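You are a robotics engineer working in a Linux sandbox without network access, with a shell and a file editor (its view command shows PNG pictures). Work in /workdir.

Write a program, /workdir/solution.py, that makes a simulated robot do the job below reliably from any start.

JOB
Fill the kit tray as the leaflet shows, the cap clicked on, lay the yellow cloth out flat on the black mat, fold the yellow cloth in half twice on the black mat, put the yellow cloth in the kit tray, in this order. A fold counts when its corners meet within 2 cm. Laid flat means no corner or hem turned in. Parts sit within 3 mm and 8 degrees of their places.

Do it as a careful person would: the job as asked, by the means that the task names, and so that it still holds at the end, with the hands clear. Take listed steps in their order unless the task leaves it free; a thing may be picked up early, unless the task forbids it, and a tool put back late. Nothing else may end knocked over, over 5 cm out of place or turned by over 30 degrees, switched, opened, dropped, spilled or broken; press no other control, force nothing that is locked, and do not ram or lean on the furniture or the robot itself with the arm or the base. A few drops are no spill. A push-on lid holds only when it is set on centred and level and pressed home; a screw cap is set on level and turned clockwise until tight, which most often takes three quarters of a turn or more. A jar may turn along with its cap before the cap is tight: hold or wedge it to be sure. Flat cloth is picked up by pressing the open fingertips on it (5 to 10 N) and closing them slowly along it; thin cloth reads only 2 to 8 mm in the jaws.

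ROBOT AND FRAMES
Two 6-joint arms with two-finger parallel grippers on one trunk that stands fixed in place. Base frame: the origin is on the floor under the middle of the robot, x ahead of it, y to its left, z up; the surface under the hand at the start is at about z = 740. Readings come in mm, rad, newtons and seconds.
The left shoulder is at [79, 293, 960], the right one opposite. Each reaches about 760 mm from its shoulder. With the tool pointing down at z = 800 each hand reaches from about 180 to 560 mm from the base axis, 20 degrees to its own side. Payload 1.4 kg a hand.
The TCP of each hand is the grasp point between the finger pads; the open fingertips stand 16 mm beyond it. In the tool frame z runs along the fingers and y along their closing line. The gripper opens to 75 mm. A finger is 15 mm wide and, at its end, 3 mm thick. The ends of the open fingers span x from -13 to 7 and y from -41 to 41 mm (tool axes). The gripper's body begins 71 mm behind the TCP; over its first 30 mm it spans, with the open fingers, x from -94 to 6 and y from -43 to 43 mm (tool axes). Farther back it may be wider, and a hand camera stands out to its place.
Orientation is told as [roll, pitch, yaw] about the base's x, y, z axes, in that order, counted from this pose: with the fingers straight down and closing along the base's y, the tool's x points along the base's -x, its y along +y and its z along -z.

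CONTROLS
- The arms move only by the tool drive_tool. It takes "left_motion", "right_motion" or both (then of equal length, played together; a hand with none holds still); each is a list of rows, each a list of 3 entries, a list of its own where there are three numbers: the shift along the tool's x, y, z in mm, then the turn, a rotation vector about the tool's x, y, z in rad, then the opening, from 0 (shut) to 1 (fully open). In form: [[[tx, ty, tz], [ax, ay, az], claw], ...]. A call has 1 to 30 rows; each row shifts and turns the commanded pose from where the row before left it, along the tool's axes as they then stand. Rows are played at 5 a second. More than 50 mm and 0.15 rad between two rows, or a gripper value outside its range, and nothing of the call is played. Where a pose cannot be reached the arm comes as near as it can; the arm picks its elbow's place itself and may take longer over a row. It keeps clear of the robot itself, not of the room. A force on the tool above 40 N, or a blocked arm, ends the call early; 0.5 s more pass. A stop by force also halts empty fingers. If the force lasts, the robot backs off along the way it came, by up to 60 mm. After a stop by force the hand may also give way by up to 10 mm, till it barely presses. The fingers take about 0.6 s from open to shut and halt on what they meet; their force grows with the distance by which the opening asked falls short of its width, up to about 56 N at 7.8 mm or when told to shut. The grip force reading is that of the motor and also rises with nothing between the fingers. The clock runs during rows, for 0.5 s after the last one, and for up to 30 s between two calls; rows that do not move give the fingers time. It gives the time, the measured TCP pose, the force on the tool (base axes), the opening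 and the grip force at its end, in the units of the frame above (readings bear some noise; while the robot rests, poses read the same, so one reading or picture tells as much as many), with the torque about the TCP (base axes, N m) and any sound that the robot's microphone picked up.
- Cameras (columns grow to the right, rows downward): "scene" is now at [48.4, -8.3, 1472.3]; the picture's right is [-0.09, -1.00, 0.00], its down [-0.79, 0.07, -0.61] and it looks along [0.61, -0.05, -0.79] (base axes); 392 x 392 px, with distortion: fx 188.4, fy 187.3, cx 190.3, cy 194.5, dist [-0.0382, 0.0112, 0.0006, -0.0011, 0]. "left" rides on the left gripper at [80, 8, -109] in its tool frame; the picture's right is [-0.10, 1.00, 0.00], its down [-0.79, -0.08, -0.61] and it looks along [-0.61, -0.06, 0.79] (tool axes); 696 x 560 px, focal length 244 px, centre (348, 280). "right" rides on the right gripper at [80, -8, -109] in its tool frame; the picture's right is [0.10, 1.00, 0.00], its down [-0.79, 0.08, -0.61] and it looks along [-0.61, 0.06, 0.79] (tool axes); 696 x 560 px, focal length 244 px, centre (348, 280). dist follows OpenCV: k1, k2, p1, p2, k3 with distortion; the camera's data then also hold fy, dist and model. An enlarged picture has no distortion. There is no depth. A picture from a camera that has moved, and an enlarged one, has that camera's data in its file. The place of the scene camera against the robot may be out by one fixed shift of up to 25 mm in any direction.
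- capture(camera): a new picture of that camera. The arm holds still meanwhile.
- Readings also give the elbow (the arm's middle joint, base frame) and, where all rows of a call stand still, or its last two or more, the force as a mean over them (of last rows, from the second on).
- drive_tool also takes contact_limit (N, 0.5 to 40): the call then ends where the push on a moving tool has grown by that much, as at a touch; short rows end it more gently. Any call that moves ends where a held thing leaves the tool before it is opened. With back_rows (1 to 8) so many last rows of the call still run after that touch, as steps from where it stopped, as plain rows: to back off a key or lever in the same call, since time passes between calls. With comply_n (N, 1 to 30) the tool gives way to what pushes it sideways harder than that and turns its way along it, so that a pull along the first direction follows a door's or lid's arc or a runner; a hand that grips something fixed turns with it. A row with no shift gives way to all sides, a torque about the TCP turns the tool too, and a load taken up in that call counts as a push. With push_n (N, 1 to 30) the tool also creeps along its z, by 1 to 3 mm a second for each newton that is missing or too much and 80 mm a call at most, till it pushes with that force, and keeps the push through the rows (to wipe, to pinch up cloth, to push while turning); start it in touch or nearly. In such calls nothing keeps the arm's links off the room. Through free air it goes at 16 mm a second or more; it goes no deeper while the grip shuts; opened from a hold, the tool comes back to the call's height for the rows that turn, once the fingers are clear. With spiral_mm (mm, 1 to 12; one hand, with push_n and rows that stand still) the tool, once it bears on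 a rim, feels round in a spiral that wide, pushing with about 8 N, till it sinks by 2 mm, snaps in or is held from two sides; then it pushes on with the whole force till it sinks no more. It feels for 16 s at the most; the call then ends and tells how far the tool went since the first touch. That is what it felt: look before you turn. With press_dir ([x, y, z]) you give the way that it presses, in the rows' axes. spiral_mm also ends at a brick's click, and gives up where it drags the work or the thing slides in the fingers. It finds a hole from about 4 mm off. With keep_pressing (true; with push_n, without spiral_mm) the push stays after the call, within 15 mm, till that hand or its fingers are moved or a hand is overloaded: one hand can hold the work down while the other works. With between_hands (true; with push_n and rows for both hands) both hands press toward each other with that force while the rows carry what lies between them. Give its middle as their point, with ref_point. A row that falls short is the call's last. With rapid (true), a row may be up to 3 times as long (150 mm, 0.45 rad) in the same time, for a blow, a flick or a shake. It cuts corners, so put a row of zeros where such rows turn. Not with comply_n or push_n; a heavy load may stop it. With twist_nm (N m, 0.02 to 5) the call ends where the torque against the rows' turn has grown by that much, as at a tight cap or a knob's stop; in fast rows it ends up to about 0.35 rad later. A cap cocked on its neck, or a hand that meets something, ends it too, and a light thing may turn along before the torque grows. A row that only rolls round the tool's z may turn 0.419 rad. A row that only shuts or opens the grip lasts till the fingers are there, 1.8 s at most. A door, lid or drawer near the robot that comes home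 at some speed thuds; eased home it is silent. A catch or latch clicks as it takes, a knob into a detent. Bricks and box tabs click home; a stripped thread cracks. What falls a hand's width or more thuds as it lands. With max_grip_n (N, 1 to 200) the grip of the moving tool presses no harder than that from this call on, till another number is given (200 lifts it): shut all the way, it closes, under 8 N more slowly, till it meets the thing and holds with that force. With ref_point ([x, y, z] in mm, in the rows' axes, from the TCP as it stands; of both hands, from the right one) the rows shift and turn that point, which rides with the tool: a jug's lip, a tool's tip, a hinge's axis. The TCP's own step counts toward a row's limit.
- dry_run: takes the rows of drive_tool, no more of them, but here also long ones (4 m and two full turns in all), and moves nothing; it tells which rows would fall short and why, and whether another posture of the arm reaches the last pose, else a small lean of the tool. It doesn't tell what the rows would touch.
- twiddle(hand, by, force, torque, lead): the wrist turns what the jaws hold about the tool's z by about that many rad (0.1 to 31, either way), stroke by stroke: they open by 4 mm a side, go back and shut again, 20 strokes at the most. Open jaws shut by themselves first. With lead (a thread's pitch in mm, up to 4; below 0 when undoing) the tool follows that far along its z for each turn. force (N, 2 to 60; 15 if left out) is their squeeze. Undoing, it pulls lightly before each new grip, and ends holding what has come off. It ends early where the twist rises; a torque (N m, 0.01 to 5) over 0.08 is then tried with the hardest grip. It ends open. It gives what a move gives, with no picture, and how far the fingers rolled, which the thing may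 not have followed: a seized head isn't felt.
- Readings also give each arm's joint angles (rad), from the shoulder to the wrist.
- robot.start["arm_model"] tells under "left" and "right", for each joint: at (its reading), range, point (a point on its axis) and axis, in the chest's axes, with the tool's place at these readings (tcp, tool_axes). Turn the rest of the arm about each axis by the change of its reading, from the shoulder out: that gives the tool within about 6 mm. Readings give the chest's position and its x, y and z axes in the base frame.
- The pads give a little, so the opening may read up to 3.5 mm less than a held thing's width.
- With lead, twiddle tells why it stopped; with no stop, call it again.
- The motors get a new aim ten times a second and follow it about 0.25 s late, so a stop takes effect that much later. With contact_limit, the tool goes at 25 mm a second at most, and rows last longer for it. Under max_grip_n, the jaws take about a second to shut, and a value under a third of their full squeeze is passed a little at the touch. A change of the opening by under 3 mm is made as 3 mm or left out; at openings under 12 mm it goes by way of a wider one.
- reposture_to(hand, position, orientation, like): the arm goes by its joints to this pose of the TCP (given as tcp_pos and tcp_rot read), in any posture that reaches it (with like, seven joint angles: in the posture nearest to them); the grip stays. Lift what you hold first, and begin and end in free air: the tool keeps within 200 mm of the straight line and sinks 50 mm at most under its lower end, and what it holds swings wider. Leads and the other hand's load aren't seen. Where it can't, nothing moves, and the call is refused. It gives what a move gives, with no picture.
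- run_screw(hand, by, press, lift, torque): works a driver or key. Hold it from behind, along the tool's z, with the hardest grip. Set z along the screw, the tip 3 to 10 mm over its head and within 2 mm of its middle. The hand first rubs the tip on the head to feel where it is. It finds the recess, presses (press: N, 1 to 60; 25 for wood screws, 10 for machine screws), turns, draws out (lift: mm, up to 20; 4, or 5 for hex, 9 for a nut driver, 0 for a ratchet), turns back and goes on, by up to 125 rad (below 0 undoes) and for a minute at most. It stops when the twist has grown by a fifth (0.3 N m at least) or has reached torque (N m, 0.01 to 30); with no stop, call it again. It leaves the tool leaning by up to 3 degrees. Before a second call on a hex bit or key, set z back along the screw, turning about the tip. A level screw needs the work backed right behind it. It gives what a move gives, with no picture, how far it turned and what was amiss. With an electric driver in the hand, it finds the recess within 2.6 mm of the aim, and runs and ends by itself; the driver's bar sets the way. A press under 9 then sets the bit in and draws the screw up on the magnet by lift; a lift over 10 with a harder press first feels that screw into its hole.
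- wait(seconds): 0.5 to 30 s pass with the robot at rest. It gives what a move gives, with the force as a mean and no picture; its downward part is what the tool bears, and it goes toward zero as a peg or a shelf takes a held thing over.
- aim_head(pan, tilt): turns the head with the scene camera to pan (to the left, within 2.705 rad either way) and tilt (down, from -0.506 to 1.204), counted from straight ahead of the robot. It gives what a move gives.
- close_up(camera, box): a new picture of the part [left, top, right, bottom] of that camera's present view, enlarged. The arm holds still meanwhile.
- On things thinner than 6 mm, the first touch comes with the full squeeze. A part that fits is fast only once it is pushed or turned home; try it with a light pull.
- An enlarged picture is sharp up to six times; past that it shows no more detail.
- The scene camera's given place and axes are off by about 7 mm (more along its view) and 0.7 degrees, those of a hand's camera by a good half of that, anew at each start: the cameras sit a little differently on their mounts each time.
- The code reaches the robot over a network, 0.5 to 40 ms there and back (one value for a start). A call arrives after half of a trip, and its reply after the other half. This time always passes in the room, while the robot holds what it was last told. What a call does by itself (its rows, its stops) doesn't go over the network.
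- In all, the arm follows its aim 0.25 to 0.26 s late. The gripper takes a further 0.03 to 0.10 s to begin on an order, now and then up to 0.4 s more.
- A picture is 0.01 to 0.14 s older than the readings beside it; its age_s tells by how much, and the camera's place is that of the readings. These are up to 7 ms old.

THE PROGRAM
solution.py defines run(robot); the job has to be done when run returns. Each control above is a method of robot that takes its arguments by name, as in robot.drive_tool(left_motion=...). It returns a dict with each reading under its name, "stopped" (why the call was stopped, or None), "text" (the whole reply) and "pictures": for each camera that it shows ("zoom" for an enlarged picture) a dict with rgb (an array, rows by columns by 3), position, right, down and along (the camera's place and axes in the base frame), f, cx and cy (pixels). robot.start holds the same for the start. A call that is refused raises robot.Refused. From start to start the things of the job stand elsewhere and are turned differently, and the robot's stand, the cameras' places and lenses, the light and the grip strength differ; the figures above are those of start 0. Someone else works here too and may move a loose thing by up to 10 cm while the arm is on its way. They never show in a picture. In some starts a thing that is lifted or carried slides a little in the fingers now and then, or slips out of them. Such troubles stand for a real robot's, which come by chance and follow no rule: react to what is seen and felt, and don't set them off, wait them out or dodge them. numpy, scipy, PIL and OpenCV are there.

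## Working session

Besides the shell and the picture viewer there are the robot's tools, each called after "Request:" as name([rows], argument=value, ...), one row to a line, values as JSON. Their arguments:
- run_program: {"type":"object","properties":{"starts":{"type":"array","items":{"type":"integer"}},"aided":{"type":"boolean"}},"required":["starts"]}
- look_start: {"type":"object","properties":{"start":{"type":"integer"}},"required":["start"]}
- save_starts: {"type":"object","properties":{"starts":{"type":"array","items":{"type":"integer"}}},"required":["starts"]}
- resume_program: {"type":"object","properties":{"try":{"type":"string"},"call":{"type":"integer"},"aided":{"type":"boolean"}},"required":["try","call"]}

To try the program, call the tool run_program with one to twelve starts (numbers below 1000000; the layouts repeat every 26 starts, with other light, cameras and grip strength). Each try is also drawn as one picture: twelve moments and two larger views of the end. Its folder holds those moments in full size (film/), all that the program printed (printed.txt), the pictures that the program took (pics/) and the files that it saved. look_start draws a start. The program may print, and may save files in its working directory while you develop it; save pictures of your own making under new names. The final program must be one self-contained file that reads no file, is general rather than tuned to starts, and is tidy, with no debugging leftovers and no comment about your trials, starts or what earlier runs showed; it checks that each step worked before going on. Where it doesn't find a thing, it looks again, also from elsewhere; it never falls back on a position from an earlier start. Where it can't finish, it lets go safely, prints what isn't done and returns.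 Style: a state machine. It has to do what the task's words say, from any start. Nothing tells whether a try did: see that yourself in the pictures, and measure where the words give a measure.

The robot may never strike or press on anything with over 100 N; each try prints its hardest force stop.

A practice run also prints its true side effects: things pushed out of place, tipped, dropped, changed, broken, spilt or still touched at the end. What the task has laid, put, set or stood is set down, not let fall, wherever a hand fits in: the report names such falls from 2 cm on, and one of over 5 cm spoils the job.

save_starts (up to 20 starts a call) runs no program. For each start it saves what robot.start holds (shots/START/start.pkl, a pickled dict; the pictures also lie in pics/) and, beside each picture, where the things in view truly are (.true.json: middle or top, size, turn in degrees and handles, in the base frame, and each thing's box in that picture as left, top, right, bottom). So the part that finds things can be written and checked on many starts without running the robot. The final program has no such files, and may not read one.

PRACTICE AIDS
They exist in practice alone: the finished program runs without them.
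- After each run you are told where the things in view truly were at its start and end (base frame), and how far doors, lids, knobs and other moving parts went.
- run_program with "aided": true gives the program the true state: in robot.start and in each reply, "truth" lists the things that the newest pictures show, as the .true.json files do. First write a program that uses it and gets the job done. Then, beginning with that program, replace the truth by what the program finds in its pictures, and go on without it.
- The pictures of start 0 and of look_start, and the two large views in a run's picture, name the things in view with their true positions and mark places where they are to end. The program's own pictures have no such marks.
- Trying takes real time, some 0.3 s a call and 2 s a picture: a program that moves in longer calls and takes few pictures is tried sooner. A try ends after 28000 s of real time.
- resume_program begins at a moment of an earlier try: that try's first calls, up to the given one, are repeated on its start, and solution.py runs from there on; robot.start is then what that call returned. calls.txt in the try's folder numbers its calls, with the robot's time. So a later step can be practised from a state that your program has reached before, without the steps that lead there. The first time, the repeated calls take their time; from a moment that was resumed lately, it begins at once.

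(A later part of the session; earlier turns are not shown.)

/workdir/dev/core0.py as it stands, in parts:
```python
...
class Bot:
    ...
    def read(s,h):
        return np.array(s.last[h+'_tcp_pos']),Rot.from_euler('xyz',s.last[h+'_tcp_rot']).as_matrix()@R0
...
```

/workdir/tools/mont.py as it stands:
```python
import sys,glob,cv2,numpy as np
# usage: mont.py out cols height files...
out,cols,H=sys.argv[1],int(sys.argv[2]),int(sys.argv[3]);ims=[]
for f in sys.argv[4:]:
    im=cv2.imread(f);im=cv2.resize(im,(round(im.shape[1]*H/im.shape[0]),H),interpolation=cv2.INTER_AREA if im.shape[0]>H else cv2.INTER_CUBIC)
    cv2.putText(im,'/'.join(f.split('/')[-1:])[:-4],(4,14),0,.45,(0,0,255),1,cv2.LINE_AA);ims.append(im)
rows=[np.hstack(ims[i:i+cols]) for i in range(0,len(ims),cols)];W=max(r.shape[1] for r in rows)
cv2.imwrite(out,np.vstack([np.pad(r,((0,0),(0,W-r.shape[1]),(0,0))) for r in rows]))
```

```bash
cd /workdir; cat src/00_head.py src/10_geometry.py; cat dev/dbg.py dev/c0.py dev/p0.py dev/p1.py off/det.py off/base.py b.sh last.sh
```

```text
"""Pack the screen care kit: parts into the foam, cap on, cloth flat, folded twice, into the tray.

Lengths are in mm and angles in rad. The world frame is the base frame as the scene camera first
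sees the mat in it; both arms and all cameras are calibrated against the mat's edges.
"""
import functools
import itertools

import cv2
import numpy as np
from scipy import ndimage, optimize
from scipy.spatial.transform import Rotation

HANDS = ("left", "right")
TABLE_Z = 740.0
UP = np.array([0.0, 0.0, 1.0])
TOOL_DOWN = np.diag([-1.0, 1.0, -1.0])
FULL_GAP = 75.0
TIP = 16.0                                  # the fingertips stand this far beyond the TCP
MAT_HALF = np.array([155.0, 175.0])         # along the bench's depth and width


class Trouble(Exception):
    """A step could not be done."""


# ---------------------------------------------------------------- geometry

def rot(vector):
    return cv2.Rodrigues(np.asarray(vector, float))[0]


def rotvec(matrix):
    return Rotation.from_matrix(matrix).as_rotvec()


def rot_z(angle):
    return rot([0.0, 0.0, angle])


def norm(v):
    return np.linalg.norm(v, axis=-1)


def unit(v):
    v = np.asarray(v, float)
    return v / np.maximum(norm(v), 1e-9)[..., None]


def wrap(angle):
    return (angle + np.pi) % (2 * np.pi) - np.pi


def heading(v):
    return float(np.arctan2(v[1], v[0]))


def towards(angle):
    return np.stack([np.cos(angle), np.sin(angle)], -1)


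def left_of(v):
    v = np.asarray(v, float)
    return np.stack([-v[..., 1], v[..., 0]], -1)


def cross2(a, b):
    return a[..., 0] * b[..., 1] - a[..., 1] * b[..., 0]


def at(xy, height=0.0):
    """The points at a height above the table over xy."""
    xy = np.asarray(xy, float)[..., :2]
    z = TABLE_Z + np.asarray(height, float)
    shape = np.broadcast_shapes(xy.shape[:-1], z.shape)
    return np.concatenate([np.broadcast_to(xy, shape + (2,)), np.broadcast_to(z, shape)[..., None]], -1)


def hand_axes(yaw, tilt=0.0, lean=None):
    """Tool axes for a hand that faces the heading yaw and tilts its fingers from straight down towards lean."""
    yaw, tilt, lean = np.broadcast_arrays(yaw, tilt, yaw if lean is None else lean)
    angles = np.stack([lean, -tilt, yaw - lean], -1).reshape(-1, 3)
    return Rotation.from_euler("ZYZ", angles).as_matrix().reshape(yaw.shape + (3, 3)) @ TOOL_DOWN


def grid(*ranges):
    """All combinations of the values, as one flat array for each range."""
    return [values.ravel() for values in np.meshgrid(*ranges, indexing="ij")]


def box_corners(half):
    return np.array([[1, 1], [-1, 1], [-1, -1], [1, -1]]) * np.asarray(half, float)


class Frame:
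    """A place and a heading on the table."""

    def __init__(self, xy, yaw):
        self.xy, self.yaw = np.array(xy, float), float(yaw)
        self.axes = np.array([towards(yaw), left_of(towards(yaw))])

    def world(self, local):
        return self.xy + np.asarray(local, float) @ self.axes

    def local(self, xy):
        return (np.asarray(xy, float)[..., :2] - self.xy) @ self.axes.T


def polygon_samples(corners, count, margin=0.03):
    """Points along the sides of a counter-clockwise polygon, with their outward normals."""
    share = np.linspace(margin, 1 - margin, count)[:, None]
    sides = list(zip(corners, np.roll(corners, -1, 0)))
    points = np.vstack([a + (b - a) * share for a, b in sides])
    normals = np.repeat([-left_of(unit(b - a)) for a, b in sides], count, 0)
    return points, normals


# ---------------------------------------------------------------- pictures

class View:
    """A picture with its camera's pose, and a mask of what the robot hides in it."""

    def __init__(self, picture):
        self.rgb = np.asarray(picture["rgb"], np.float32)
        self.gray = self.rgb.mean(2)
        self.f = float(picture["f"])
        self.centre = np.array([picture["cx"], picture["cy"]]) - 0.5
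        self.position = np.array(picture["position"], float)
        axes = np.array([picture["right"], picture["down"], picture["along"]], float).T
        self.axes = Rotation.from_matrix(axes).as_matrix()
        self.hidden = np.zeros(self.gray.shape, np.uint8)

    def balanced(self):
        """The picture without its colour cast."""
        rgb = self.rgb[::4, ::4].reshape(-1, 3) + 1
        plain = rgb[np.ptp(rgb, axis=1) < 0.35 * rgb.max(1)]
        cast = np.median(plain / plain.mean(1, keepdims=True), 0) if len(plain) > len(rgb) / 5 else 1.0
        return (self.rgb / cast).astype(np.float32)

    def project(self, points, pose=None):
        position, axes = pose or (self.position, self.axes)
        local = (np.asarray(points, float) - position) @ axes
        return self.centre + self.f * local[..., :2] / np.maximum(local[..., 2:], 1.0)

    def rays(self, pixels):
        flat = (np.asarray(pixels, float) - self.centre) / self.f
        return unit(np.concatenate([flat, np.ones_like(flat[..., :1])], -1) @ self.axes.T)

    def on_table(self, pixels, height=0.0):
        rays = self.rays(pixels)
        length = (TABLE_Z + height - self.position[2]) / np.minimum(rays[..., 2], -1e-3)
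        return (self.position + rays * length[..., None])[..., :2]

    def sees(self, pixels, border=2):
        rows, columns = self.gray.shape
        u, v = np.rint(np.moveaxis(np.clip(pixels, -9, 9999), -1, 0)).astype(int)
        inside = (u >= border) & (v >= border) & (u < columns - border) & (v < rows - border)
        return inside & (self.hidden[np.clip(v, 0, rows - 1), np.clip(u, 0, columns - 1)] == 0)

    def hide(self, points, margin=0):
        """Mask the convex hull of these points."""
        pixels = np.clip(self.project(points), -4000, 4000)
        hull = cv2.convexHull(np.rint(pixels).astype(np.int32))
        cv2.fillConvexPoly(self.hidden, hull, 1)
        if margin >= 1:
            cv2.polylines(self.hidden, [hull], True, 1, int(2 * margin))


def sample(image, pixels):
    """Bilinear values of an image at pixels of any shape."""
    pixels = np.asarray(pixels, np.float32)
    flat = pixels.reshape(-1, 2)
    padded = np.zeros((-(-max(len(flat), 1) // 512) * 512, 2), np.float32)
    padded[:len(flat)] = np.clip(flat, -9, 9999)
    values = cv2.remap(image, padded.reshape(-1, 512, 2), None, cv2.INTER_LINEAR,
                       borderMode=cv2.BORDER_REPLICATE)
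    return values.reshape((-1,) + image.shape[2:])[:len(flat)].reshape(pixels.shape[:-1] + image.shape[2:])


def pixel_normals(view, points, tangents, outward, pose=None):
    """Pixels of the points of a contour, and its outward normals in the picture."""
    pixels = view.project(points, pose)
    normals = left_of(unit(view.project(points + tangents, pose) - pixels))
    side = np.sign(np.sum(normals * (view.project(points + outward, pose) - pixels), -1))
    return pixels, normals * side[:, None]


def level_contour(xy, outward, height=0.0):
    """Points, tangents and outward directions of a contour that lies level."""
    return at(xy, height), at(left_of(outward), -TABLE_Z), at(outward, -TABLE_Z)


def find_steps(image, pixels, normals, reach, accept):
    """Where the image rises most along each normal; accept(inner, outer) picks the steps that count."""
    span = 6
    offsets = np.arange(-reach - span / 2, reach + span / 2 + 0.1, 0.5)
    profile = sample(image, pixels[:, None] + offsets[:, None] * normals[:, None])
    inner, outer = profile[:, :-2 * span], profile[:, 2 * span:]
    slope = ndimage.gaussian_filter1d(profile, 1.5, axis=1, order=1)[:, span:-span]
    slope = slope * accept(inner, outer) / (1 + (offsets[span:-span] / (1.5 * reach)) ** 2)
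    best = slope.argmax(1)
    rows = np.arange(len(best))
    window = profile[rows[:, None], best[:, None] + np.arange(2 * span + 1)]
    rise = np.maximum(window[:, -1:] - window[:, :1], 1e-6)
    below = np.clip((window[:, -1:] - window) / rise, 0, 1).sum(1) - 0.5
    return pixels + (offsets[best] + 0.5 * below)[:, None] * normals, slope[rows, best] > 0


def dark_to_light(inner, outer):
    return (inner < 0.68 * outer) & (outer - inner > 20) & (inner < 115)


def robust_fit(misfit, start, sigma, scale, steps=3, noise=1.0):
    """Gauss-Newton fit with Cauchy weights and a prior round zero; also gives the data's information."""
    x, sigma = np.array(start, float), np.asarray(sigma, float)
    information = np.zeros((len(x), len(x)))
    for _ in range(steps):
        error = misfit(x)
        slope = np.array([(misfit(x + d) - error) / d.sum() for d in np.diag(sigma * 1e-3)]).T
        weighted = slope.T / (1 + (error / scale) ** 2) / noise ** 2
        information = weighted @ slope
        x -= np.linalg.solve(information + np.diag(sigma ** -2.0), weighted @ error + x / sigma ** 2)
    return x, information


def shifted(pose, twist):
    return pose[0] + twist[:3], rot(twist[3:]) @ pose[1]


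def twist_between(start, end):
    return np.r_[end[0] - start[0], cv2.Rodrigues(end[1] @ start[1].T)[0].ravel()]


def fit_to_mat(view, mat, slack, guess=None):
    """The camera pose in which the mat's edges fit the picture, its information, and how well they fit."""
    points, tangents, outward = level_contour(*polygon_samples(mat.world(box_corners(MAT_HALF)), 50))
    pose = (view.position, view.axes)
    twist = np.zeros(6) if guess is None else guess
    sigma = np.r_[[300.0] * 3, [1.0] * 3] * slack
    reach = slack * view.f * 1.5
    while True:
        reach = max(reach, 2.5)
        pixels, normals = pixel_normals(view, points, tangents, outward, shifted(pose, twist))
        hits, good = find_steps(view.gray, pixels, normals, reach, dark_to_light)
        good &= view.sees(pixels, 4) & view.sees(hits, 4)

        def misfit(x):
            return np.sum((view.project(points[good], shifted(pose, x)) - hits[good]) * normals[good], -1)

        twist, information = robust_fit(misfit, twist, sigma, reach / 7, noise=0.5)
        if reach <= 2.5:
            fitting = np.zeros(len(points), bool)
            fitting[good] = np.abs(misfit(twist)) < 0.7
            return shifted(pose, twist), information, fitting.reshape(4, -1).sum(1)
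        reach /= 2


def fit_contour(view, image, contour, sigma, reach, accept):
    """The values x, near zero, for which contour(x) lies where the image rises outwards, and the share that fits.

    The search begins reach mm to either side of the contour."""
    x = np.zeros(len(sigma))
    scale = view.f / norm(contour(x)[0].mean(0) - view.position)
    reach, finest = reach * scale, max(2.0, 0.8 * scale)
    while True:
        reach = max(reach, finest)
        pixels, normals = pixel_normals(view, *contour(x))
        hits, good = find_steps(image, pixels, normals, reach, accept)
        seen = view.sees(pixels, 4)
        good &= seen & view.sees(hits, 4)

        def misfit(values):
            return np.sum((view.project(contour(values)[0][good]) - hits[good]) * normals[good], -1)

        x = robust_fit(misfit, x, sigma, reach / 5, noise=finest / 2)[0]
        if reach <= finest:
            return x, np.sum(np.abs(misfit(x)) < finest / 2) / max(seen.sum(), len(seen) / 3)
        reach /= 2


def find_mat(view):
    """The mat's frame from one picture: x runs away from the robot across the bench."""
    cell = 4.0
    cells = np.stack(np.meshgrid(np.arange(-60, 900, cell), np.arange(-800, 800, cell), indexing="ij"), -1)
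    pixels = view.project(at(cells))
    shade = np.log(sample(view.gray, pixels) + 5)
    seen = view.sees(pixels)
    if seen.sum() < 5000:
        return None
    light = np.percentile(shade[seen], 85)
    darkness = (np.clip((light - shade - 0.6) / 0.25, -1, 1) * seen).astype(np.float32)
    offsets = np.stack(np.meshgrid(*[np.arange(-64, 65) * cell] * 2, indexing="ij"), -1)
    best = (-np.inf, None)
    for yaw in np.radians(np.arange(-90, 90, 2)):
        beyond = (np.abs(Frame([0, 0], yaw).local(offsets)) - MAT_HALF).max(-1)
        bands = [(beyond < 0, 0.5), ((beyond > -14) & (beyond < 0), 0.5), ((beyond > 0) & (beyond < 14), -1.0)]
        kernel = sum(band * weight / band.sum() for band, weight in bands).astype(np.float32)
        score = cv2.filter2D(darkness, -1, kernel, borderType=cv2.BORDER_CONSTANT)
        index = np.unravel_index(score.argmax(), score.shape)
        if score[index] > best[0]:
            best = (score[index], Frame(cells[index], yaw))
    return best[1] if best[0] > 0.9 else None


import pickle, time, os
np.set_printoptions(linewidth=200, suppress=True, precision=2)
_LOG = []
def log(*a):
    with open('log.txt', 'a') as f:
        print(*a, file=f)
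def save_state(rig, name, **extra):
    pickle.dump(dict(arms=[{k: v for k, v in a.__dict__.items() if k != 'lens'} for a in rig.arms], mat=(rig.mat.xy, rig.mat.yaw), scene=rig.scene, scene_error=rig.scene_error, **extra), open(name, 'wb'))
def load_state(robot, name):
    d = pickle.load(open(name, 'rb')); rig = Rig.__new__(Rig); rig.robot = robot; rig.arms = []
    for a in d['arms']:
        arm = Arm.__new__(Arm); arm.__dict__.update(a); arm.measure_links(); arm.lens = View(pickle.load(open('/workdir/shots/%d/start.pkl' % int(name.split('start')[-1].split('/')[0]), 'rb'))['pictures'][arm.name]); arm.friction = a.get('friction', np.array([3.0, 11.0, 7.0, 5.0, 6.0, 4.0]) / 1000); arm.update(robot.start); arm.rest_here(); arm.claw = 0 if arm.gap < 12 else arm.gap / 75; rig.arms.append(arm)
    rig.left, rig.right = rig.arms; rig.mat = Frame(*d['mat']); rig.scene = d['scene']; rig.scene_error = d['scene_error']; rig.reply = robot.start; rig.obstacles = {}
    return rig, d
def vdump(v):
    d = dict(v.__dict__); d['rgb'] = v.rgb.astype(np.uint8); d.pop('gray'); d = {k: x for k, x in d.items() if k in ('rgb','f','centre','position','axes','hidden','hand')}
    return d
def vload(d):
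    v = View.__new__(View); v.__dict__.update(d); v.rgb = v.rgb.astype(np.float32); v.gray = v.rgb.mean(2); return v
def truth_frame(rig, truth):
    m = [t for t in truth if t['name'] == 'black mat'][0]
    F = Frame(m['top'][:2], np.radians(m['yaw'] + 90))
    return lambda p: np.concatenate([rig.mat.world(F.local(np.array(p, float))), np.array(p, float)[..., 2:]], -1)
def thing(truth, name, key='centre'):
    return next((t for t in truth if t['name'] == name and key in t), None)
class Spy:
    """logs every call with whatever its reply says beyond the readings"""
    def __init__(s, robot): s._r = robot; s.start = robot.start; s.Refused = robot.Refused; s.n = 0; s.truth = None
    def __getattr__(s, name):
        fn = getattr(s._r, name)
        def call(**kw):
            rep = fn(**kw); s.n += 1
            keys = ('clock', 'left_', 'right_', 'chest', 'head pan', 'truth')
            txt = ' | '.join(l for l in rep.get('text', '').split('\n') if l.strip() and not l.startswith(keys))
            a = {k: (len(v) if k.endswith('motion') else v) for k, v in kw.items() if k != 'press_dir'}
            with open('spy.txt', 'a') as f:
                print(s.n, rep.get('clock'), name, a, rep.get('stopped') or '', txt[:600] if name not in ('capture', 'close_up') else '', [rep.get(h + k) for h in HANDS if h + '_motion' in kw for k in ('_tcp_pos', '_finger_gap', '_contact_force')], file=f)
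            return rep
        return call
def guard(fn):
    def run(robot):
        import traceback
        try: fn(robot)
        except Exception: log('CRASH', traceback.format_exc()[-700:])
    return run
class X:
    def __init__(s, robot, state):
        robot = Spy(robot); s.robot = robot; s.rig, s.d = load_state(robot, state); s.rig.heard(robot.start)
        s.H = ClothHands(s.rig)
        s.T = robot.capture(camera='scene')['truth']; s.W = truth_frame(s.rig, s.T); s.n = 0
    def snap(s, name, pts=None):
        rig = s.rig
        v = rig.scene_view(at(rig.mat.world([[-170,-190],[-170,330],[230,-190],[230,330]])) if pts is None else pts)
        s.n += 1; cv2.imwrite(f's{s.n:02d}_{name}.png', v.rgb[..., ::-1].astype(np.uint8))
        return s.cloth(name)
    def cloth(s, name=''):
        c = thing(s.robot.capture(camera='scene')['truth'], 'yellow cloth')
        if c is None: log(name, 'no cloth'); return
        C = s.W(c['own_corners']); s.C = C
        log(name, np.round(C).astype(int).tolist(), 'top', c['top_z'], 'open', c['lies_open'])
        return C
    def hsnap(s, arm, name):
        v = s.rig.hand_view(arm, learn=False); s.n += 1; cv2.imwrite(f's{s.n:02d}_{name}.png', v.rgb[..., ::-1].astype(np.uint8))
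    def tcp(s, tip, R): return np.asarray(tip) - R @ [-3, 0, TIP] + UP * 10 * abs(R[2, 0])
    def over(s, arm, xy, R, h, claw=None):
        q = arm.reach((s.tcp(at(xy, h), R), R)); assert q is not None, 'unreachable'
        s.rig.swing({arm: q}, claws=None if claw is None else {arm: claw})
    def cap_away(s):
        rig = s.rig; a = rig.right; p = s.W(thing(s.T, 'spray cap')['centre'])[:2]; R = hand_axes(heading(p - a.base), .2)
        s.over(a, p, R, 130); rig.line(a, (at(p, 45), R)); rig.settle(a); rig.line(a, (at(p, 21), R), step=10); rig.settle(a)
        rig.grip({a: 0}, 6, max_grip_n=15); log('cap gap', a.gap); rig.shift(a, UP * 100)
        p = rig.mat.world([-60, -300]); R = hand_axes(0, .2); s.over(a, p, R, 100); rig.line(a, (at(p, 21), R), step=10); rig.grip({a: .6}, 4, max_grip_n=200); rig.shift(a, UP * 120); rig.park(a)
@guard
def run(robot):
    x = Y(robot); rig = x.rig; M = rig.mat
    sv = [rig.scene_view(at(M.world(np.array(c) + box_corners([150, 150])))) for c in ([60, -120], [60, 120], [250, -120], [250, 120], [130, 320])]
    wide = rig.scene_view(at(M.world([[-170, -260], [-170, 480], [340, -260], [340, 480]])))
    T = robot.capture(camera='scene')['truth']
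    for t in T:
        for k in ('centre', 'top'):
            if k in t: t['w'] = x.W(t[k])
    save_state(rig, 'state.pkl', views=[vdump(v) for v in x.views], scene_views=[vdump(v) for v in sv], wide=vdump(wide), truth=T); log('calls', x.robot.n)
@guard
def run(robot):
    x = X(robot, '/workdir/runs/115_start14/state.pkl'); rig = x.rig; l, r = rig.arms; out = []
    for name, h in (('screen spray', 87), ('dust brush', 72), ('swab tube', 66), ('spray cap', 26)):
        p = x.W(thing(x.T, name)['centre'])[:2]; d = unit(p - r.base); R = hand_axes(heading(d), .75)
        rig.swing({r: r.reach((at(p - d * 70, 150), R))}); rig.line(r, (at(p - d * 60, 105 if name != 'screen spray' else 115), R))
        v = rig.hand_zoom(r, np.vstack([at(p + box_corners([22, 22]), k) for k in (0, h)])); out.append((name, p, vdump(v))); cv2.imwrite(f's{len(out)}.png', v.rgb[..., ::-1].astype(np.uint8)); rig.shift(r, UP * 45)
    rig.park(r); F = Frame(x.W([545, 185, 0])[:2], rig.mat.yaw); p = F.world([0, 92])
    for yaw, back in ((0, 60), (-.9, 20), (.5, 20)):
        R = hand_axes(yaw, .3); rig.swing({l: l.reach((at(p - towards(yaw) * back + [-30, 0], 110), R))})
        v = rig.hand_zoom(l, at(F.world([0, 92] + box_corners([100, 40])), 28)); out.append(('tray', (F.xy, F.yaw), vdump(v))); cv2.imwrite(f's{len(out)}.png', v.rgb[..., ::-1].astype(np.uint8))
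    pickle.dump(out, open('close.pkl', 'wb'))
exec(open('/workdir/off/base.py').read())
NAMES = dict(spray='screen spray', tube='swab tube', brush='dust brush', cap='spray cap')
for f in sorted(glob.glob('/workdir/runs/115*/state.pkl')):
    d = pickle.load(open(f, 'rb')); M = Frame(*d['mat']); n = int(f.split('start')[1].split('/')[0]); T = truth_of(n) + d['truth']
    class R: mat = M
    W = truth_frame(R, T); allowed = lambda xy: (np.abs(M.local(xy) - [80, 50]) < [250, 420]).all(-1)
    for label, vs in (('wide', [d['wide']]), ('tile', d['scene_views']), ('hand', d['views'][::3])):
        out = {}
        for v in map(vload, vs):
            t0 = time.time(); tr = find_tray(v, M); t = thing(T, 'kit tray', 'top')
            if tr is not None and t: out.setdefault('tray', []).append(np.r_[tr.bed.xy - W(t['top'])[:2], np.degrees(wrap(tr.yaw - M.yaw - np.radians(t['yaw'] - thing(T, 'black mat', 'top')['yaw'])))].round(1).tolist())
            for P in (SPRAY, TUBE, BRUSH, CAP):
                pose = P.find(v, allowed); tp = W(thing(T, NAMES[P.name])['centre'])
                if pose is not None: out.setdefault(P.name, []).append((pose[0] - tp)[:2].round(1).tolist() + ['LYING'] * int(pose[1][2] < .5))
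                if P is not CAP: v.hide(P.hull(at(tp), UP))
        print(n, label, round(time.time() - t0, 1), str(out).replace('], [', '|').replace(', ', ' ').replace("'", ''))
import glob, pickle, json, sys
for f in sorted(glob.glob('/workdir/src/*.py')): exec(compile(open(f).read(), f, 'exec'))
exec(open('/workdir/dev/dbg.py').read())
class Fake:
    def __init__(s, n): s.start = pickle.load(open(f'/workdir/shots/{n}/start.pkl', 'rb'))
def truth_of(n):
    d = json.load(open(f'/workdir/shots/{n}/pics/000_scene.true.json')); return d if isinstance(d, list) else d.get('things', d)
def off_rig(n):
    rig = Rig(Fake(n)); T = truth_of(n); m = [t for t in T if t['name'] == 'black mat'][0]
    rig.mat = Frame(m['top'][:2], np.radians(m['yaw'] + 90)); return rig, T
LAYOUTS = [0, 1, 4, 7, 8, 15, 17, 20, 23, 3, 13, 16, 24]
#!/bin/bash
cd /workdir; cat src/*.py "$@" > solution.py; python3 -m py_compile solution.py
#!/bin/bash
# logs and pictures of the last N runs
cd /workdir; ds=$(ls -d runs/* | tail -$1); for d in $ds; do echo "== $d"; grep -E "${2:-.}" $d/log.txt | sed 's/np.float64//g'; done; python3 tools/mont.py view/a.png ${3:-4} ${4:-300} $(for d in $ds; do ls $d/s[0-9]*.png; done)
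```

```bash
cd /workdir; cat src/20_arm.py; cat dev/c4.py | sed -n 1,45p
```

```text
# ---------------------------------------------------------------- one arm

class Arm:
    """An arm's kinematics, with the errors of its readings as they are learnt from pictures."""

    # Joint offsets, give of the joints under the hand's weight, the arm's mount, the camera's mount.
    USUAL = np.r_[np.zeros(6), 0, 0.02, 0.03, 0.11, 0.11, 0, np.zeros(12)]
    SPREAD = np.r_[0.015, 0.015, 0.025, 0.05, 0.03, 0.07, 1e-4, 0.015, 0.02, 0.04, 0.05, 0.03,
                   20, 20, 8, 0.015, 0.02, 0.02, 5, 4, 5, 0.008, 0.008, 0.008]
    PLAY = np.r_[[0.8] * 3, [0.002] * 3]
    STIFFNESS = np.array([80, 80, 80, 20, 20, 20]) * 1000.0
    # Balls (x, y, z, radius in the tool's axes) that cover the hand behind its fingertips, and its camera.
    HAND = np.array([[-20, -20, -45, 26], [-20, 20, -45, 26], [-18, -24, -88, 30], [-18, 24, -88, 30],
                     [-68, -24, -88, 30], [-68, 24, -88, 30], [-44, 0, -130, 38], [-44, 0, -170, 38], [-44, 0, -225, 40],
                     [10, 0, -135, 16], [45, 0, -125, 16], [86, 0, -116, 26]], float)

    def __init__(self, name, start):
        model = start["arm_model"][name]
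        self.name, self.side = name, 1 if name == "left" else -1
        self.joints = [i for i, axis in enumerate(model["axis"]) if any(axis)]
        chest = np.array(start["chest position"], float)
        self.axis = unit(np.array(model["axis"])[self.joints])
        self.point = np.array(model["point"])[self.joints] + chest
        self.home = np.array(model["at"])[self.joints]
        self.limits = np.array(model["range"])[self.joints]
        self.rest = (np.array(model["tcp"]) + chest, Rotation.from_matrix(np.array(model["tool_axes"]).T).as_matrix())
        self.base = self.point[0, :2]
        self.measure_links()
        self.error = self.USUAL.copy()
        self.doubt = np.diag(self.SPREAD ** 2)
        self.sightings, self.tip_rays = [], None
        self.q = self.home.copy()
        self.update(start)
        self.lens = View(start["pictures"][name])
        position, axes = self.reading
        self.mount = (axes.T @ (self.lens.position - position), axes.T @ self.lens.axes)
        self.friction = np.array([3.0, 11.0, 7.0, 5.0, 6.0, 4.0]) / 1000
        self.claw = self.gap / FULL_GAP
        self.rest_here()

    def rest_here(self):
        """Go on from where the hand is; the robot's own commanded pose is then known only roughly."""
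        self.aim, self.lead = self.q.copy(), np.zeros(6)
        self.command, self.in_step = self.reading, False

    def row_to(self, q, claw):
        """The next row for drive_tool; it leads each moving joint by as much as its friction holds it back."""
        moved = q - self.aim
        self.lead = self.lead + np.minimum(np.abs(moved) / 0.004, 1) * (self.friction * np.sign(moved) - self.lead)
        self.aim, self.claw = q, float(np.clip(claw, 0, 1))
        step = twist_between(self.command, self.chain(np.clip(q + self.lead, *self.limits.T))[:2])
        step = step / max(1, norm(step[:3]) / 48, norm(step[3:]) / 0.145)
        axes, self.command = self.command[1], shifted(self.command, step)
        return [(step[:3] @ axes).tolist(), (step[3:] @ axes).tolist(), self.claw]

    def give(self, q, force):
        """How far the joints' aims must lie beyond a touch at q for the hand to push with this force."""
        position, _, axes, points = self.true_chain(q)
        return np.cross(axes, position - points) @ force / self.STIFFNESS

    def measure_links(self):
        position, tool = self.rest
        wrist = self.point[5] + self.axis[5] * ((self.point[4] - self.point[5]) @ self.axis[5])
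        self.wrist = (wrist - position) @ tool
        self.lengths = norm(np.diff(np.vstack([self.point[1:4], wrist]), axis=0))
        self.home_angles = self.link_angles(position, tool)[0]
        nudged = [self.link_angles(*self.chain(q)[:2])[0] for q in self.home + 0.05 * np.eye(6)]
        self.senses = np.sign(np.diag(wrap(nudged - self.home_angles)))

    def update(self, reply):
        name = self.name
        axes = Rotation.from_euler("xyz", reply[name + "_tcp_rot"]).as_matrix() @ TOOL_DOWN
        self.reading = (np.array(reply[name + "_tcp_pos"], float), axes)
        self.q = self.solve(self.reading, np.array(reply[name + "_joint angles"])[self.joints], self.chain)[0]
        self.gap = float(reply[name + "_finger_gap"])
        self.force = np.array(reply[name + "_contact_force"], float)

    def chain(self, q):
        """TCP, tool axes, joint axes and joint points as the robot itself reckons them."""
        turn, shift = np.eye(3), np.zeros(3)
        axes, points = np.empty((6, 3)), np.empty((6, 3))
        for i, angle in enumerate(q - self.home):
            axes[i], points[i] = turn @ self.axis[i], turn @ self.point[i] + shift
            turn = turn @ rot(self.axis[i] * angle)
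            shift = points[i] - turn @ self.point[i]
        return turn @ self.rest[0] + shift, turn @ self.rest[1], axes, points

    def levers(self, q):
        position, tool, axes, points = self.chain(q)
        arms = (position + tool @ [-25, 0, -130] - points) / 1000
        return axes[:, 1] * arms[:, 0] - axes[:, 0] * arms[:, 1]

    def true_chain(self, q):
        """The same in the world, where they truly are."""
        e = self.error
        position, tool, axes, points = self.chain(q + e[:6] + e[6:12] * self.levers(q))
        turn, pivot = rot(e[15:18]), self.point[0]
        return (turn @ (position - pivot) + pivot + e[12:15], turn @ tool, axes @ turn.T,
                (points - pivot) @ turn.T + pivot + e[12:15])

    def solve(self, pose, q, chain):
        """Joint angles near q for a pose, and whether they reach it."""
        weight = np.array([1, 1, 1, 200, 200, 200.0])
        for _ in range(25):
            position, tool, axes, points = chain(q)
            miss = twist_between((position, tool), pose) * weight
            if np.abs(miss).max() < 0.05:
                return q, True
            slope = np.vstack([np.cross(axes, position - points).T, axes.T]) * weight[:, None]
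            step = np.linalg.solve(slope.T @ slope + 20 * np.eye(6), slope.T @ miss)
            moved = np.clip(q + step / max(1, np.abs(step).max() / 0.5), *self.limits.T)
            if np.abs(moved - q).max() < 2e-4:
                return moved, np.abs(miss).max() < 0.3
            q = moved
        return q, False

    def link_angles(self, position, tool):
        """The angles that the links make for any number of poses, and whether the arm is long enough."""
        wrist = position + tool @ self.wrist - self.point[0]
        azimuth = np.arctan2(wrist[..., 1], wrist[..., 0])
        out = np.stack([np.cos(azimuth), np.sin(azimuth), 0 * azimuth], -1)
        across = np.cross(UP, out)
        fingers = tool[..., 2]
        bend = np.sum(fingers * across, -1)
        hand = unit(fingers - bend[..., None] * across)
        hinge = np.cross(across, hand)
        upper, fore, palm = self.lengths
        span = wrist - palm * hand + self.point[0] - self.point[1, 2] * UP
        span = np.sum((span - np.r_[self.base, 0]) * out, -1) - norm(self.point[1, :2] - self.base), span[..., 2]
        cosine = (span[0] ** 2 + span[1] ** 2 - upper ** 2 - fore ** 2) / (2 * upper * fore)
        elbow = np.arccos(np.clip(cosine, -1, 1))
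        shoulder = np.arctan2(*span) - np.arctan2(fore * np.sin(elbow), upper + fore * np.cos(elbow))
        pitch = np.arctan2(np.sum(hand * out, -1), hand[..., 2]) - shoulder - elbow
        roll = np.arctan2(-np.sum(hinge * tool[..., 1], -1), np.sum(hinge * tool[..., 0], -1))
        return np.stack([azimuth, shoulder, elbow, pitch, np.arcsin(np.clip(bend, -1, 1)), roll], -1), np.abs(cosine) < 1

    def rough_joints(self, position, tool):
        """Joint readings, to a degree or so, for any number of true poses, and the room that they leave."""
        turn = rot(self.error[15:18])
        position = (position - self.point[0] - self.error[12:15]) @ turn + self.point[0]
        angles, within = self.link_angles(position, turn.T @ tool)
        q = self.home + self.senses * wrap(angles - self.home_angles) - self.error[:6]
        return q, np.where(within, self.room(q), -1.0)

    def reach(self, pose, margin=0.06):
        """Joint readings that truly give this pose with room to spare, or None."""
        q, room = self.rough_joints(*pose)
        if room < margin - 0.1:
            return None
        q, reached = self.solve(pose, np.clip(q, *self.limits.T), self.true_chain)
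        return q if reached and self.room(q) >= margin else None

    def room(self, q):
        """How far the joints are from their ends, and the elbow from being stretched."""
        ends = np.minimum(q - self.limits[:, 0], self.limits[:, 1] - q)
        return np.minimum(ends.min(-1), q[..., 2] - 0.3)

    @property
    def pose(self):
        return self.true_chain(self.q)[:2]

    @property
    def goal(self):
        """Where the hand was last sent."""
        return self.true_chain(self.aim)[:2]

    @property
    def camera_mount(self):
        return shifted(self.mount, self.error[18:])

    def camera(self, pose):
        position, axes = self.camera_mount
        return pose[0] + pose[1] @ position, pose[1] @ axes

    def joints_in(self, view):
        """The joint readings at which a picture of this hand's camera was taken."""
        axes = view.axes @ self.mount[1].T
        return self.solve((view.position - axes @ self.mount[0], axes), self.q, self.chain)[0]

    def camera_slope(self, q):
        """The camera's pose, and how it changes with each of the errors."""
        position, tool, axes, points = self.true_chain(q)
        camera = self.camera((position, tool))
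        joints = np.vstack([np.cross(axes, camera[0] - points).T, axes.T])
        base = np.eye(6)
        base[:3, 3:] = np.cross(np.eye(3), camera[0] - points[0]).T
        return camera, np.hstack([joints, joints * self.levers(q), base, np.kron(np.eye(2), tool)])

    def slack(self, q):
        """About how far, as an angle, the camera may be from where it is reckoned."""
        slope = self.camera_slope(q)[1]
        spread = np.sqrt(np.diag(slope @ self.doubt @ slope.T) + self.PLAY ** 2)
        return max(norm(spread[:3]) / 300, norm(spread[3:]))

    def learn(self, q, camera, information):
        play = np.diag(self.PLAY ** 2)
        self.sightings.append((q, camera, np.linalg.solve(np.eye(6) + information @ play, information)))
        self.refit()

    def refit(self):
        for _ in range(3):
            normal = np.diag(self.SPREAD ** -2.0)
            pull = normal @ (self.USUAL - self.error)
            for q, camera, information in self.sightings:
                reckoned, slope = self.camera_slope(q)
                miss = twist_between(reckoned, camera)
                weighted = slope.T @ information / (1 + miss @ information @ miss / 30)
                normal, pull = normal + weighted @ slope, pull + weighted @ miss
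            if self.tip_rays is not None:
                miss = self.tip_misfit(self.error[18:])
                slope = np.zeros((len(miss), len(self.error)))
                slope[:, 18:] = np.array([(self.tip_misfit(self.error[18:] + d) - miss) / 1e-4
                                          for d in np.eye(6) * 1e-4]).T
                normal, pull = normal + slope.T @ slope, pull - slope.T @ miss
            self.doubt = np.linalg.inv(normal)
            self.error = self.error + self.doubt @ pull

    def tip_directions(self, twist):
        """Where the open fingertips' near corners lie for a camera that sits off its mount by twist."""
        position, axes = shifted(self.mount, twist)
        local = (np.array([[6.0, -38.7, TIP], [6.0, 38.7, TIP]]) - position) @ axes
        return local[:, :2] / local[:, 2:]

    def tip_misfit(self, twist):
        return (self.tip_directions(twist) - self.tip_rays).ravel() / 0.001

    def fingers(self, gap):
        """Corner points, in the tool's axes, of the two fingers and of the gripper's body."""
        finger = np.array([[6, 0, TIP], [6, 3, TIP], [-13, 0, TIP], [-13, 3, TIP],
                           [8, 0, -62], [8, 20, -62], [-50, 0, -62], [-50, 20, -62]]) + [0, gap / 2, 0]
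        body = np.array(list(itertools.product([8, -94], [-58, 58], [-62, -135])), float)
        return finger, finger * [1, -1, 1], body

    def outline(self, pose, gap=FULL_GAP):
        """Points on the fingers, the gripper's body and the camera, in the world."""
        camera = self.mount[0] + np.array(list(itertools.product([-22, 22], repeat=3)))
        return pose[0] + np.vstack(self.fingers(gap) + (camera,)) @ pose[1].T

    def hulls(self):
        """Point sets whose convex hulls cover the whole arm as it stands."""
        position, tool, _, points = self.true_chain(self.q)
        cube = np.array(list(itertools.product([-1, 1], repeat=3)), float)
        hulls = [position + part @ tool.T for part in self.fingers(self.gap)]
        mount = position + tool @ [-10, 0, -125]
        links = [(points[0], points[1], 50), (points[1], points[2], 42), (points[2], points[3], 50),
                 (points[3], points[4], 42), (points[4], position + tool @ [-44, 0, -100], 32),
                 (mount, position + tool @ self.mount[0], 20)]
        return hulls + [np.vstack([a + cube * size, b + cube * size]) for a, b, size in links]

    @classmethod
    def hand_balls(cls, gap):
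        """Like HAND, with the fingers as they stand at this gap."""
        finger = np.array([[-3, 1.5, 8, 11], [-9, 4, -14, 15], [-20, 9, -45, 25]]) + [0, gap / 2, 0, 0]
        return np.vstack([finger, finger * [1, -1, 1, 1], cls.HAND[2:]])

    def balls(self, q, gap=None):
        """Centres and radii of balls that cover the arm; they fit the fingers closely if their gap is given."""
        position, tool, _, points = self.true_chain(q)
        links = np.vstack([np.linspace(points[1], points[2], 5), np.linspace(points[2], points[3], 7)[1:], points[4]])
        hand = np.vstack([self.HAND, [0, 0, 0, 25]]) if gap is None else self.hand_balls(gap)
        return (np.vstack([links, position + hand[:, :3] @ tool.T]), np.r_[np.full(len(links) - 1, 42.0), 50, hand[:, 3]])


def ball_gap(first, second):
    return (norm(first[0][:, None] - second[0]) - first[1][:, None] - second[1]).min()

class Y(X):
    def __init__(s, robot):
        robot = Spy(robot); s.robot = robot; s.rig = rig = Rig(robot); s.H = ClothHands(rig); s.n = 0
        rig.park(*rig.arms); rig.locate_mat(); s.views = []
        for arm in rig.arms:
            rig.locate_fingers(arm); s.views += rig.calibrate(arm); rig.park(arm)
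        s.T = robot.capture(camera='scene')['truth']; s.W = truth_frame(rig, s.T)
def clear_parts(x):
    rig = x.rig; M = rig.mat; l, r = rig.arms
    spots = {r: [M.world([f, k]) for k in (-340, -270) for f in (60, -20, -100)], l: [M.world([f, k]) for k in (330, 260) for f in (170, 90)]}
    P = [(n, h) for n, h in (('swab tube', 45), ('dust brush', 40), ('screen spray', 45), ('spray cap', 21)) if thing(x.T, n)]
    for name, h in sorted(P, key=lambda p: M.local(x.W(thing(x.T, p[0])['centre']))[0]):
        t = thing(x.robot.capture(camera='scene')['truth'], name) or thing(x.T, name); p = x.W(t['centre'])[:2]
        for a, tilt in itertools.product((r, l), np.arange(0, 1.0, .1)):
            R = hand_axes(heading(p - a.base), tilt)
            to = [k for k, s in enumerate(spots[a]) for R2 in [hand_axes(heading(s - a.base), tilt)] if all(rig.allows(a, at(s, k), R2) for k in (h, 130))]
            if to and all(rig.allows(a, at(p, k), R) for k in (h, 130)): break
        else: log('left standing', name); continue
        to = spots[a].pop(to[0]); rig.park(rig.other(a))
        rig.swing({a: a.reach((at(p, 130), R))}, claws={a: .8}); rig.line(a, (at(p, h + 25), R), (at(p, h), R))
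        rig.grip({a: 0}, 6, max_grip_n=15); rig.line(a, (at(p, 130), R))
        R = hand_axes(heading(to - a.base), tilt); rig.swing({a: a.reach((at(to, 130), R))}); rig.line(a, (at(to, h + 15), R)); rig.line(a, (at(to, h + 4 * (a is l)), R), step=5); rig.grip({a: .6}, 4, max_grip_n=200); rig.line(a, (at(to, 130), R))
    rig.park(l, r)
def can(x, arm, tip):
    try: x.H.carry_axes(arm, tip, 0., np.eye(3)); return True
    except Trouble: return False
def lay(x, width, shift, height=300):
    rig = x.rig; l, r = rig.arms; H = x.H; M = rig.mat
    line = H.tip(l)[:2] - H.tip(r)[:2]; turn = wrap(M.yaw + np.pi / 2 - heading(line))
    P = lambda f, h: {a: at(M.world([f, shift + a.side * width / 2]), h) for a in (l, r)}
    path = lambda *ps: {a: [p[a] for p in ps] for a in (l, r)}
    start = next(f for f in range(210, -100, -10) if all(can(x, a, p) for a, p in P(f, height).items()))
    end = next(f for f in range(-115, 0, 5) if all(can(x, a, p) for a, p in P(f, 5).items()))
    H.carry({a: [H.tip(a) + UP * 50, P(min(start, 60), height)[a], P(start, height)[a]] for a in (l, r)}, turn); log('  up', start, end, l.gap, r.gap); x.cloth('  hang')
    H.carry(path(P(start - 15, 250), P(end + 50, 30), P(end, 5)))
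    H.let_go(l, r); rig.park(l, r)
def drag(x, arm, xy):
    rig = x.rig; H = x.H; M = rig.mat
    two(x, *((xy, None) if arm is rig.left else (None, xy)))
    if not H.holds(arm): H.let_go(arm); rig.park(arm); return
    far = next(k for k in range(-240, 100, 10) if can(x, arm, at(M.world([0, k * arm.side]), 340)))
    P = lambda k, h: at(M.world([0, k * arm.side]), h)
    H.carry({arm: [H.tip(arm) + UP * 80, at(H.tip(arm) * .7 + .3 * P(0, 0), 280), P(max(far, 0), 340), P(far, 340)]}); log('  far', far); x.cloth('  hang')
    H.carry({arm: [P(far + 20, 300), P(far + 310, 30), P(max(far + 350, 170), 6)]})
    H.let_go(arm); rig.park(arm)
```

```bash
cd /workdir; cat src/60_cloth_moves.py; python3 tools/mont.py view/a.png 4 330 runs/117_start14/s*.png; python3 - <<'E'
exec(open('/workdir/off/base.py').read())
d = pickle.load(open('/workdir/runs/115_start25/state.pkl','rb'))
for i,v in enumerate(d['scene_views']+[d['wide']]): cv2.imwrite(f'/workdir/view/t{i}.png', v['rgb'][...,::-1])
print(d['wide']['rgb'].shape)
E
python3 tools/mont.py view/b.png 3 420 view/t[0-5].png
```

```text
# ---------------------------------------------------------------- handling cloth

PINCH_GAP = 50.0


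def tcp_for(tips, axes):
    """The TCP that puts the lowest point of the shut fingertips at tips."""
    return tips - axes @ [-3.0, 0.0, TIP] + UP * 10 * np.abs(axes[..., 2, :1])


def walls(spots):
    """For each of two hands at {arm: point}, the plane midway between them."""
    if len(spots) == 1:
        return dict.fromkeys(spots)
    middle = np.mean([spot[:2] for spot in spots.values()], 0)
    return {arm: (middle, unit(spot[:2] - middle)) for arm, spot in spots.items()}


class ClothHands:
    """Pinches cloth and carries it along paths of the fingertips."""

    TURN, TILT, ROLL = grid(np.arange(-4, 5) * 0.2, np.arange(-9, 13) * 0.1, np.arange(-4, 5) * 0.24)
    SWIVELS = Rotation.from_euler("ZXY", np.stack([TURN, ROLL, -TILT], -1)).as_matrix()

    def __init__(self, rig):
        self.rig = rig
        self.yaw, self.axes, self.bite = {}, {}, {}

    def tip(self, arm):
        position, axes = arm.goal
        return position - tcp_for(np.zeros(3), axes)

    def postures(self, arm, xy, closing=None, leeway=0.0):
        """Ways to pinch at xy as (cost, yaw, axes, joints); closing is the line on which the jaws are to shut."""
        out = heading(xy - arm.base)
        yaws = out + np.arange(-18, 19) * 0.1
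        if closing is not None:
            offs = np.arange(-int(leeway / 0.1), int(leeway / 0.1) + 1) * 0.1
            yaws = heading(closing) + np.r_[offs + np.pi / 2, offs - np.pi / 2]
        yaw, tilt = grid(out + wrap(yaws - out), np.arange(-0.5, 0.96, 0.05))
        axes = hand_axes(yaw, tilt)
        good = np.all([self.rig.allows(arm, tcp_for(at(xy, h), axes), axes) for h in (0, 50)], 0)
        cost = 0.5 * np.abs(tilt) + 0.1 * (yaw - out) ** 2
        if closing is not None:
            cost = cost + 4 * (towards(yaw) @ closing) ** 2
        joints = arm.rough_joints(tcp_for(at(xy), axes), axes)[0]
        best = {}
        for i in sorted(np.flatnonzero(good), key=cost.__getitem__):
            best.setdefault((yaw[i], round(tilt[i] / 0.1)), i)
        return [(cost[i], yaw[i], axes[i], joints[i]) for i in best.values()]

    def plan(self, spots, closings=None, leeway=0.0):
        """The cost and the postures for pinching at {arm: xy}, or None."""
        options = [self.postures(arm, xy, (closings or {}).get(arm), leeway) for arm, xy in spots.items()]
        choices = sorted(itertools.product(*options), key=lambda choice: sum(way[0] for way in choice))
        for choice in choices[:400]:
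            ways = dict(zip(spots, choice))
            if len(ways) == 1 or self.rig.apart(ways[self.rig.left][3], ways[self.rig.right][3]) > 25:
                return sum(way[0] for way in choice), ways
        return None

    def pose(self, arm, xy, height):
        return tcp_for(at(xy, height), self.axes[arm]), self.axes[arm]

    def slide(self, strokes, push, gaps=None, rows=7, others=None):
        """Press the fingertips on the bench and draw them along {arm: (from, to)} while the jaws go through gaps."""
        paths = dict(others or {})
        for arm, (start, end) in strokes.items():
            touches = self.rig.joint_path(arm, [self.pose(arm, xy, 2) for xy in np.linspace(start, end, rows + 1)])
            paths[arm] = [q + arm.give(q, -UP * push) for q in touches]
        claws = None if gaps is None else dict.fromkeys(strokes, np.linspace(*gaps, rows + 1) / FULL_GAP)
        return self.rig.play(paths, claws)

    def shove_plan(self, tracks, turn):
        """The cost and the hands' axes for drawing fingertips along {arm: points} while they turn, or None.

        A hand that does it alone has its jaws open, so both of its fingertips must be level."""
        options = []
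        for arm, points in tracks.items():
            out = np.arctan2(*(points - arm.base).T[::-1])
            swing, tilt = grid(np.arange(-6, 7) * 0.3, np.arange(0, 0.91, 0.15))
            axes = hand_axes(out.mean() + swing[:, None] + turn * np.linspace(-0.5, 0.5, len(points)), tilt[:, None],
                             out if len(tracks) == 2 else None)
            good = np.all([self.rig.allows(arm, tcp_for(at(points, h), axes), axes) for h in (0, 60)], (0, 2))
            joints = arm.rough_joints(tcp_for(at(points), axes), axes)[0]
            options.append([(0.5 * tilt[i] + 0.1 * swing[i] ** 2, axes[i], joints[i]) for i in np.flatnonzero(good)])
        for choice in sorted(itertools.product(*options), key=lambda choice: sum(way[0] for way in choice))[:200]:
            joints = {arm: way[2] for arm, way in zip(tracks, choice)}
            if len(tracks) == 1 or all(self.rig.apart(joints[self.rig.left][i], joints[self.rig.right][i]) > 25
                                       for i in (0, len(points) // 2, -1)):
                return sum(way[0] for way in choice), {arm: way[1] for arm, way in zip(tracks, choice)}
        return None

    def shove(self, tracks, axes, push=4.0):
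        """Press the fingertips on the cloth and draw it along {arm: points}."""
        rig, starts = self.rig, {arm: points[0] for arm, points in tracks.items()}
        self.approach(starts, {arm: (0, 0, axes[arm][0]) for arm in tracks}, 0 if len(tracks) == 2 else 64)
        self.hover(starts, 16)
        rig.settle(*starts, within=2.5)
        self.hover(starts, 2, step=6)
        self.slide({arm: (xy, xy) for arm, xy in starts.items()}, push, rows=1)
        aims = {arm: points[-1] for arm, points in tracks.items()}
        ends = {arm: aims[arm] + self.touch(arm) - starts[arm] for arm in tracks}
        touches = {arm: rig.joint_path(arm, zip(tcp_for(at(tracks[arm], 2), axes[arm]), axes[arm])) for arm in tracks}
        rig.play({arm: [q + arm.give(q, -UP * push) for q in touches[arm]] for arm in tracks})
        self.axes = {arm: axes[arm][-1] for arm in tracks}
        for _ in range(3):
            strokes = {arm: (xy, xy + ends[arm] - self.touch(arm)) for arm, xy in aims.items()}
            if max(norm(end - start) for start, end in strokes.values()) < 2:
                break
            self.slide(strokes, push, rows=1)
            aims = {arm: end for arm, (_, end) in strokes.items()}
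        ends = {arm: self.touch(arm) for arm in tracks}
        self.hover(ends, 4, step=50)
        self.hover(ends, 50)

    def touch(self, arm):
        """Where over the bench the fingertips are."""
        position, axes = arm.pose
        return (position - tcp_for(np.zeros(3), axes))[:2]

    def hover(self, spots, height, **options):
        self.rig.move({arm: [self.pose(arm, xy, height)] for arm, xy in spots.items()}, **options)

    def adopt(self, ways):
        for arm, way in ways.items():
            self.yaw[arm], self.axes[arm] = way[1:3]

    def approach(self, spots, ways, opening):
        self.adopt(ways)
        self.rig.swing({arm: self.rig.joint_path(arm, [self.pose(arm, xy, 60)])[0] for arm, xy in spots.items()},
                       claws=dict.fromkeys(spots, opening / FULL_GAP))

    def pinch(self, spots, opening, push=6.0, yielding=None):
        """Pinch the cloth at {arm: xy}, while a hand that holds it already gives slack; True if all hold it."""
        rig, still = self.rig, {arm: (xy, xy) for arm, xy in spots.items()}
        self.hover(spots, 16, claws=dict.fromkeys(spots, opening / FULL_GAP))
        rig.settle(*spots, within=2.5)
        self.hover(spots, 2, step=6)
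        self.slide(still, push, rows=2)
        others = {}
        if yielding is not None:
            start = self.tip(yielding)[:2]
            slack = unit(next(iter(spots.values())) - start) * opening / 2
            others[yielding] = rig.joint_path(yielding, [self.pose(yielding, start + slack * min(i / 5, 1), 8) for i in range(1, 9)])
        if not self.slide(still, push, (opening, 0), others=others):
            rig.sync(*spots)
            self.slide(still, push, (0, 0), 4)
        self.hover(spots, 8, claws=dict.fromkeys(spots, 0))
        return self.holds(*spots)

    def take(self, arm, near, outward, opening=42.0, yielding=None):
        """With the hand hovering near it, pinch the point of the cloth that juts outward; True if it holds."""
        for attempt in range(3):
            view = self.rig.hand_view(arm, learn=False)
            spot = pinch_spot(view, near, outward, unit(self.axes[arm][:2, 1]), opening)
            if spot is None:
                return False
            self.hover({arm: spot}, 50, claws={arm: opening / FULL_GAP})
            if self.pinch({arm: spot}, opening, yielding=yielding):
                self.bite[arm] = opening
                return True
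            opening, near, yielding = opening + 10, spot, None
            self.hover({arm: spot}, 60, claws={arm: opening / FULL_GAP})
        return False

    def spread(self, outward, opening=PINCH_GAP):
        """Let go by undoing the pinch: press on the cloth and draw the outer fingers along {arm: outward}."""
        self.axes = {arm: arm.goal[1] for arm in outward}
        spots = {arm: self.tip(arm)[:2] for arm in outward}
        ends = {}
        for arm, axes in self.axes.items():
            ends[arm] = spots[arm] + axes[:2, 1] * np.sign(axes[:2, 1] @ outward[arm]) * (opening / 2 + 5)
        self.hover(spots, 2, step=6)
        self.slide({arm: (xy, xy) for arm, xy in spots.items()}, 4, rows=2)
        self.slide({arm: (spots[arm], ends[arm]) for arm in spots}, 4, (0, opening + 8))
        self.hover(ends, 4)
        self.hover(ends, 50)

    def holds(self, *arms):
        return all(0.5 < arm.gap < 25 for arm in arms)

    def carry_axes(self, arm, tips, turn, last=False, level=False, trail=None):
        """The hand's possible axes where the fingertips are at {arm: point}, and what they cost in twist of the cloth."""
        axes = rot_z(self.yaw[arm] + turn) @ self.SWIVELS @ rot_z(-self.yaw[arm]) @ self.axes[arm]
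        cost = self.TURN ** 2 + 0.5 * self.TILT ** 2 + 0.5 * self.ROLL ** 2
        if level and last:
            cost = np.where(self.ROLL == 0, cost + 8 * self.TURN ** 2, np.inf)
        if trail is not None:
            lean = self.ROLL * (left_of(towards(self.yaw[arm] + turn)) @ trail)
            cost = cost + 30 * (self.TURN ** 2 + self.TILT ** 2) + (0.75 - lean) * (0.5 + 4 * last)
        good = cost < np.inf
        good[good] = self.rig.allows(arm, tcp_for(tips[arm], axes[good]), axes[good], 0.16, 13, wall=walls(tips)[arm])
        return axes[good], cost[good]

    def carry_cost(self, paths, turn, **ending):
        """What it costs to take the turned hands along {arm: points}; inf if they cannot go there."""
        stations, total = list(zip(*paths.values())), 0.0
        for i, station in reversed(list(enumerate(stations))):
            for arm in paths:
                cost = self.carry_axes(arm, dict(zip(paths, station)), turn, i == len(stations) - 1, **ending)[1]
                if len(cost) == 0:
                    return np.inf
                total += cost.min() / len(stations)
        return total

    def carry(self, paths, turn=0.0, level=False, trail=None, step=20.0, **options):
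        """Take the fingertips along {arm: points} while the hands turn.

        Level ends with both fingertips equally high; with trail, the fingers lean that way to lay the ridge over."""
        points = np.array([[self.tip(arm)] + list(path) for arm, path in paths.items()])
        way = np.r_[0, np.cumsum(norm(np.diff(points, axis=1)).max(0) + 1e-6)]
        marks = np.concatenate([np.linspace(a, b, int((b - a) / 50) + 2)[1:] for a, b in zip(way, way[1:])])
        tips = {arm: np.stack([np.interp(marks, way, values) for values in path.T], -1) for arm, path in zip(paths, points)}
        goals = {}
        for arm in paths:
            before, total, steps = arm.goal[1][None], np.zeros(1), []
            for i, mark in enumerate(marks):
                axes, cost = self.carry_axes(arm, {hand: tips[hand][i] for hand in paths}, turn * mark / way[-1],
                                             i == len(marks) - 1, level, trail)
                if len(cost) == 0:
                    raise Trouble(f"the {arm.name} hand cannot reach {np.round(tips[arm][i])}")
                sums = total + 4 * (3 - axes.reshape(-1, 9) @ before.reshape(-1, 9).T)
                steps.append((axes, sums.argmin(1)))
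                before, total = axes, sums.min(1) + cost
            index, goals[arm] = total.argmin(), []
            for tip, (axes, back) in zip(tips[arm][::-1], steps[::-1]):
                goals[arm].insert(0, (tcp_for(tip, axes[index]), axes[index]))
                index = back[index]
            self.yaw[arm], self.axes[arm] = self.yaw[arm] + turn, rot_z(turn) @ self.axes[arm]
        if not self.rig.move(goals, step, **options):
            raise Trouble("a hand was stopped: " + str(self.rig.reply["stopped"]))

    def withdraw(self, *arms):
        """Let go of a ridge that lies on its side: open a little and draw the fingers back."""
        self.rig.grip(dict.fromkeys(arms, 0.25), 3)
        backs = {arm: (arm.goal[0] - arm.goal[1][:, 2] * 30, arm.goal[1]) for arm in arms}
        self.rig.move({arm: [back, (back[0] + UP * 50, back[1])] for arm, back in backs.items()}, step=10)

    def let_go(self, *arms, opening=PINCH_GAP):
        self.rig.grip(dict.fromkeys(arms, opening / FULL_GAP), 3)
        self.carry({arm: [self.tip(arm) + UP * 70] for arm in arms})
(392, 392, 3)
```

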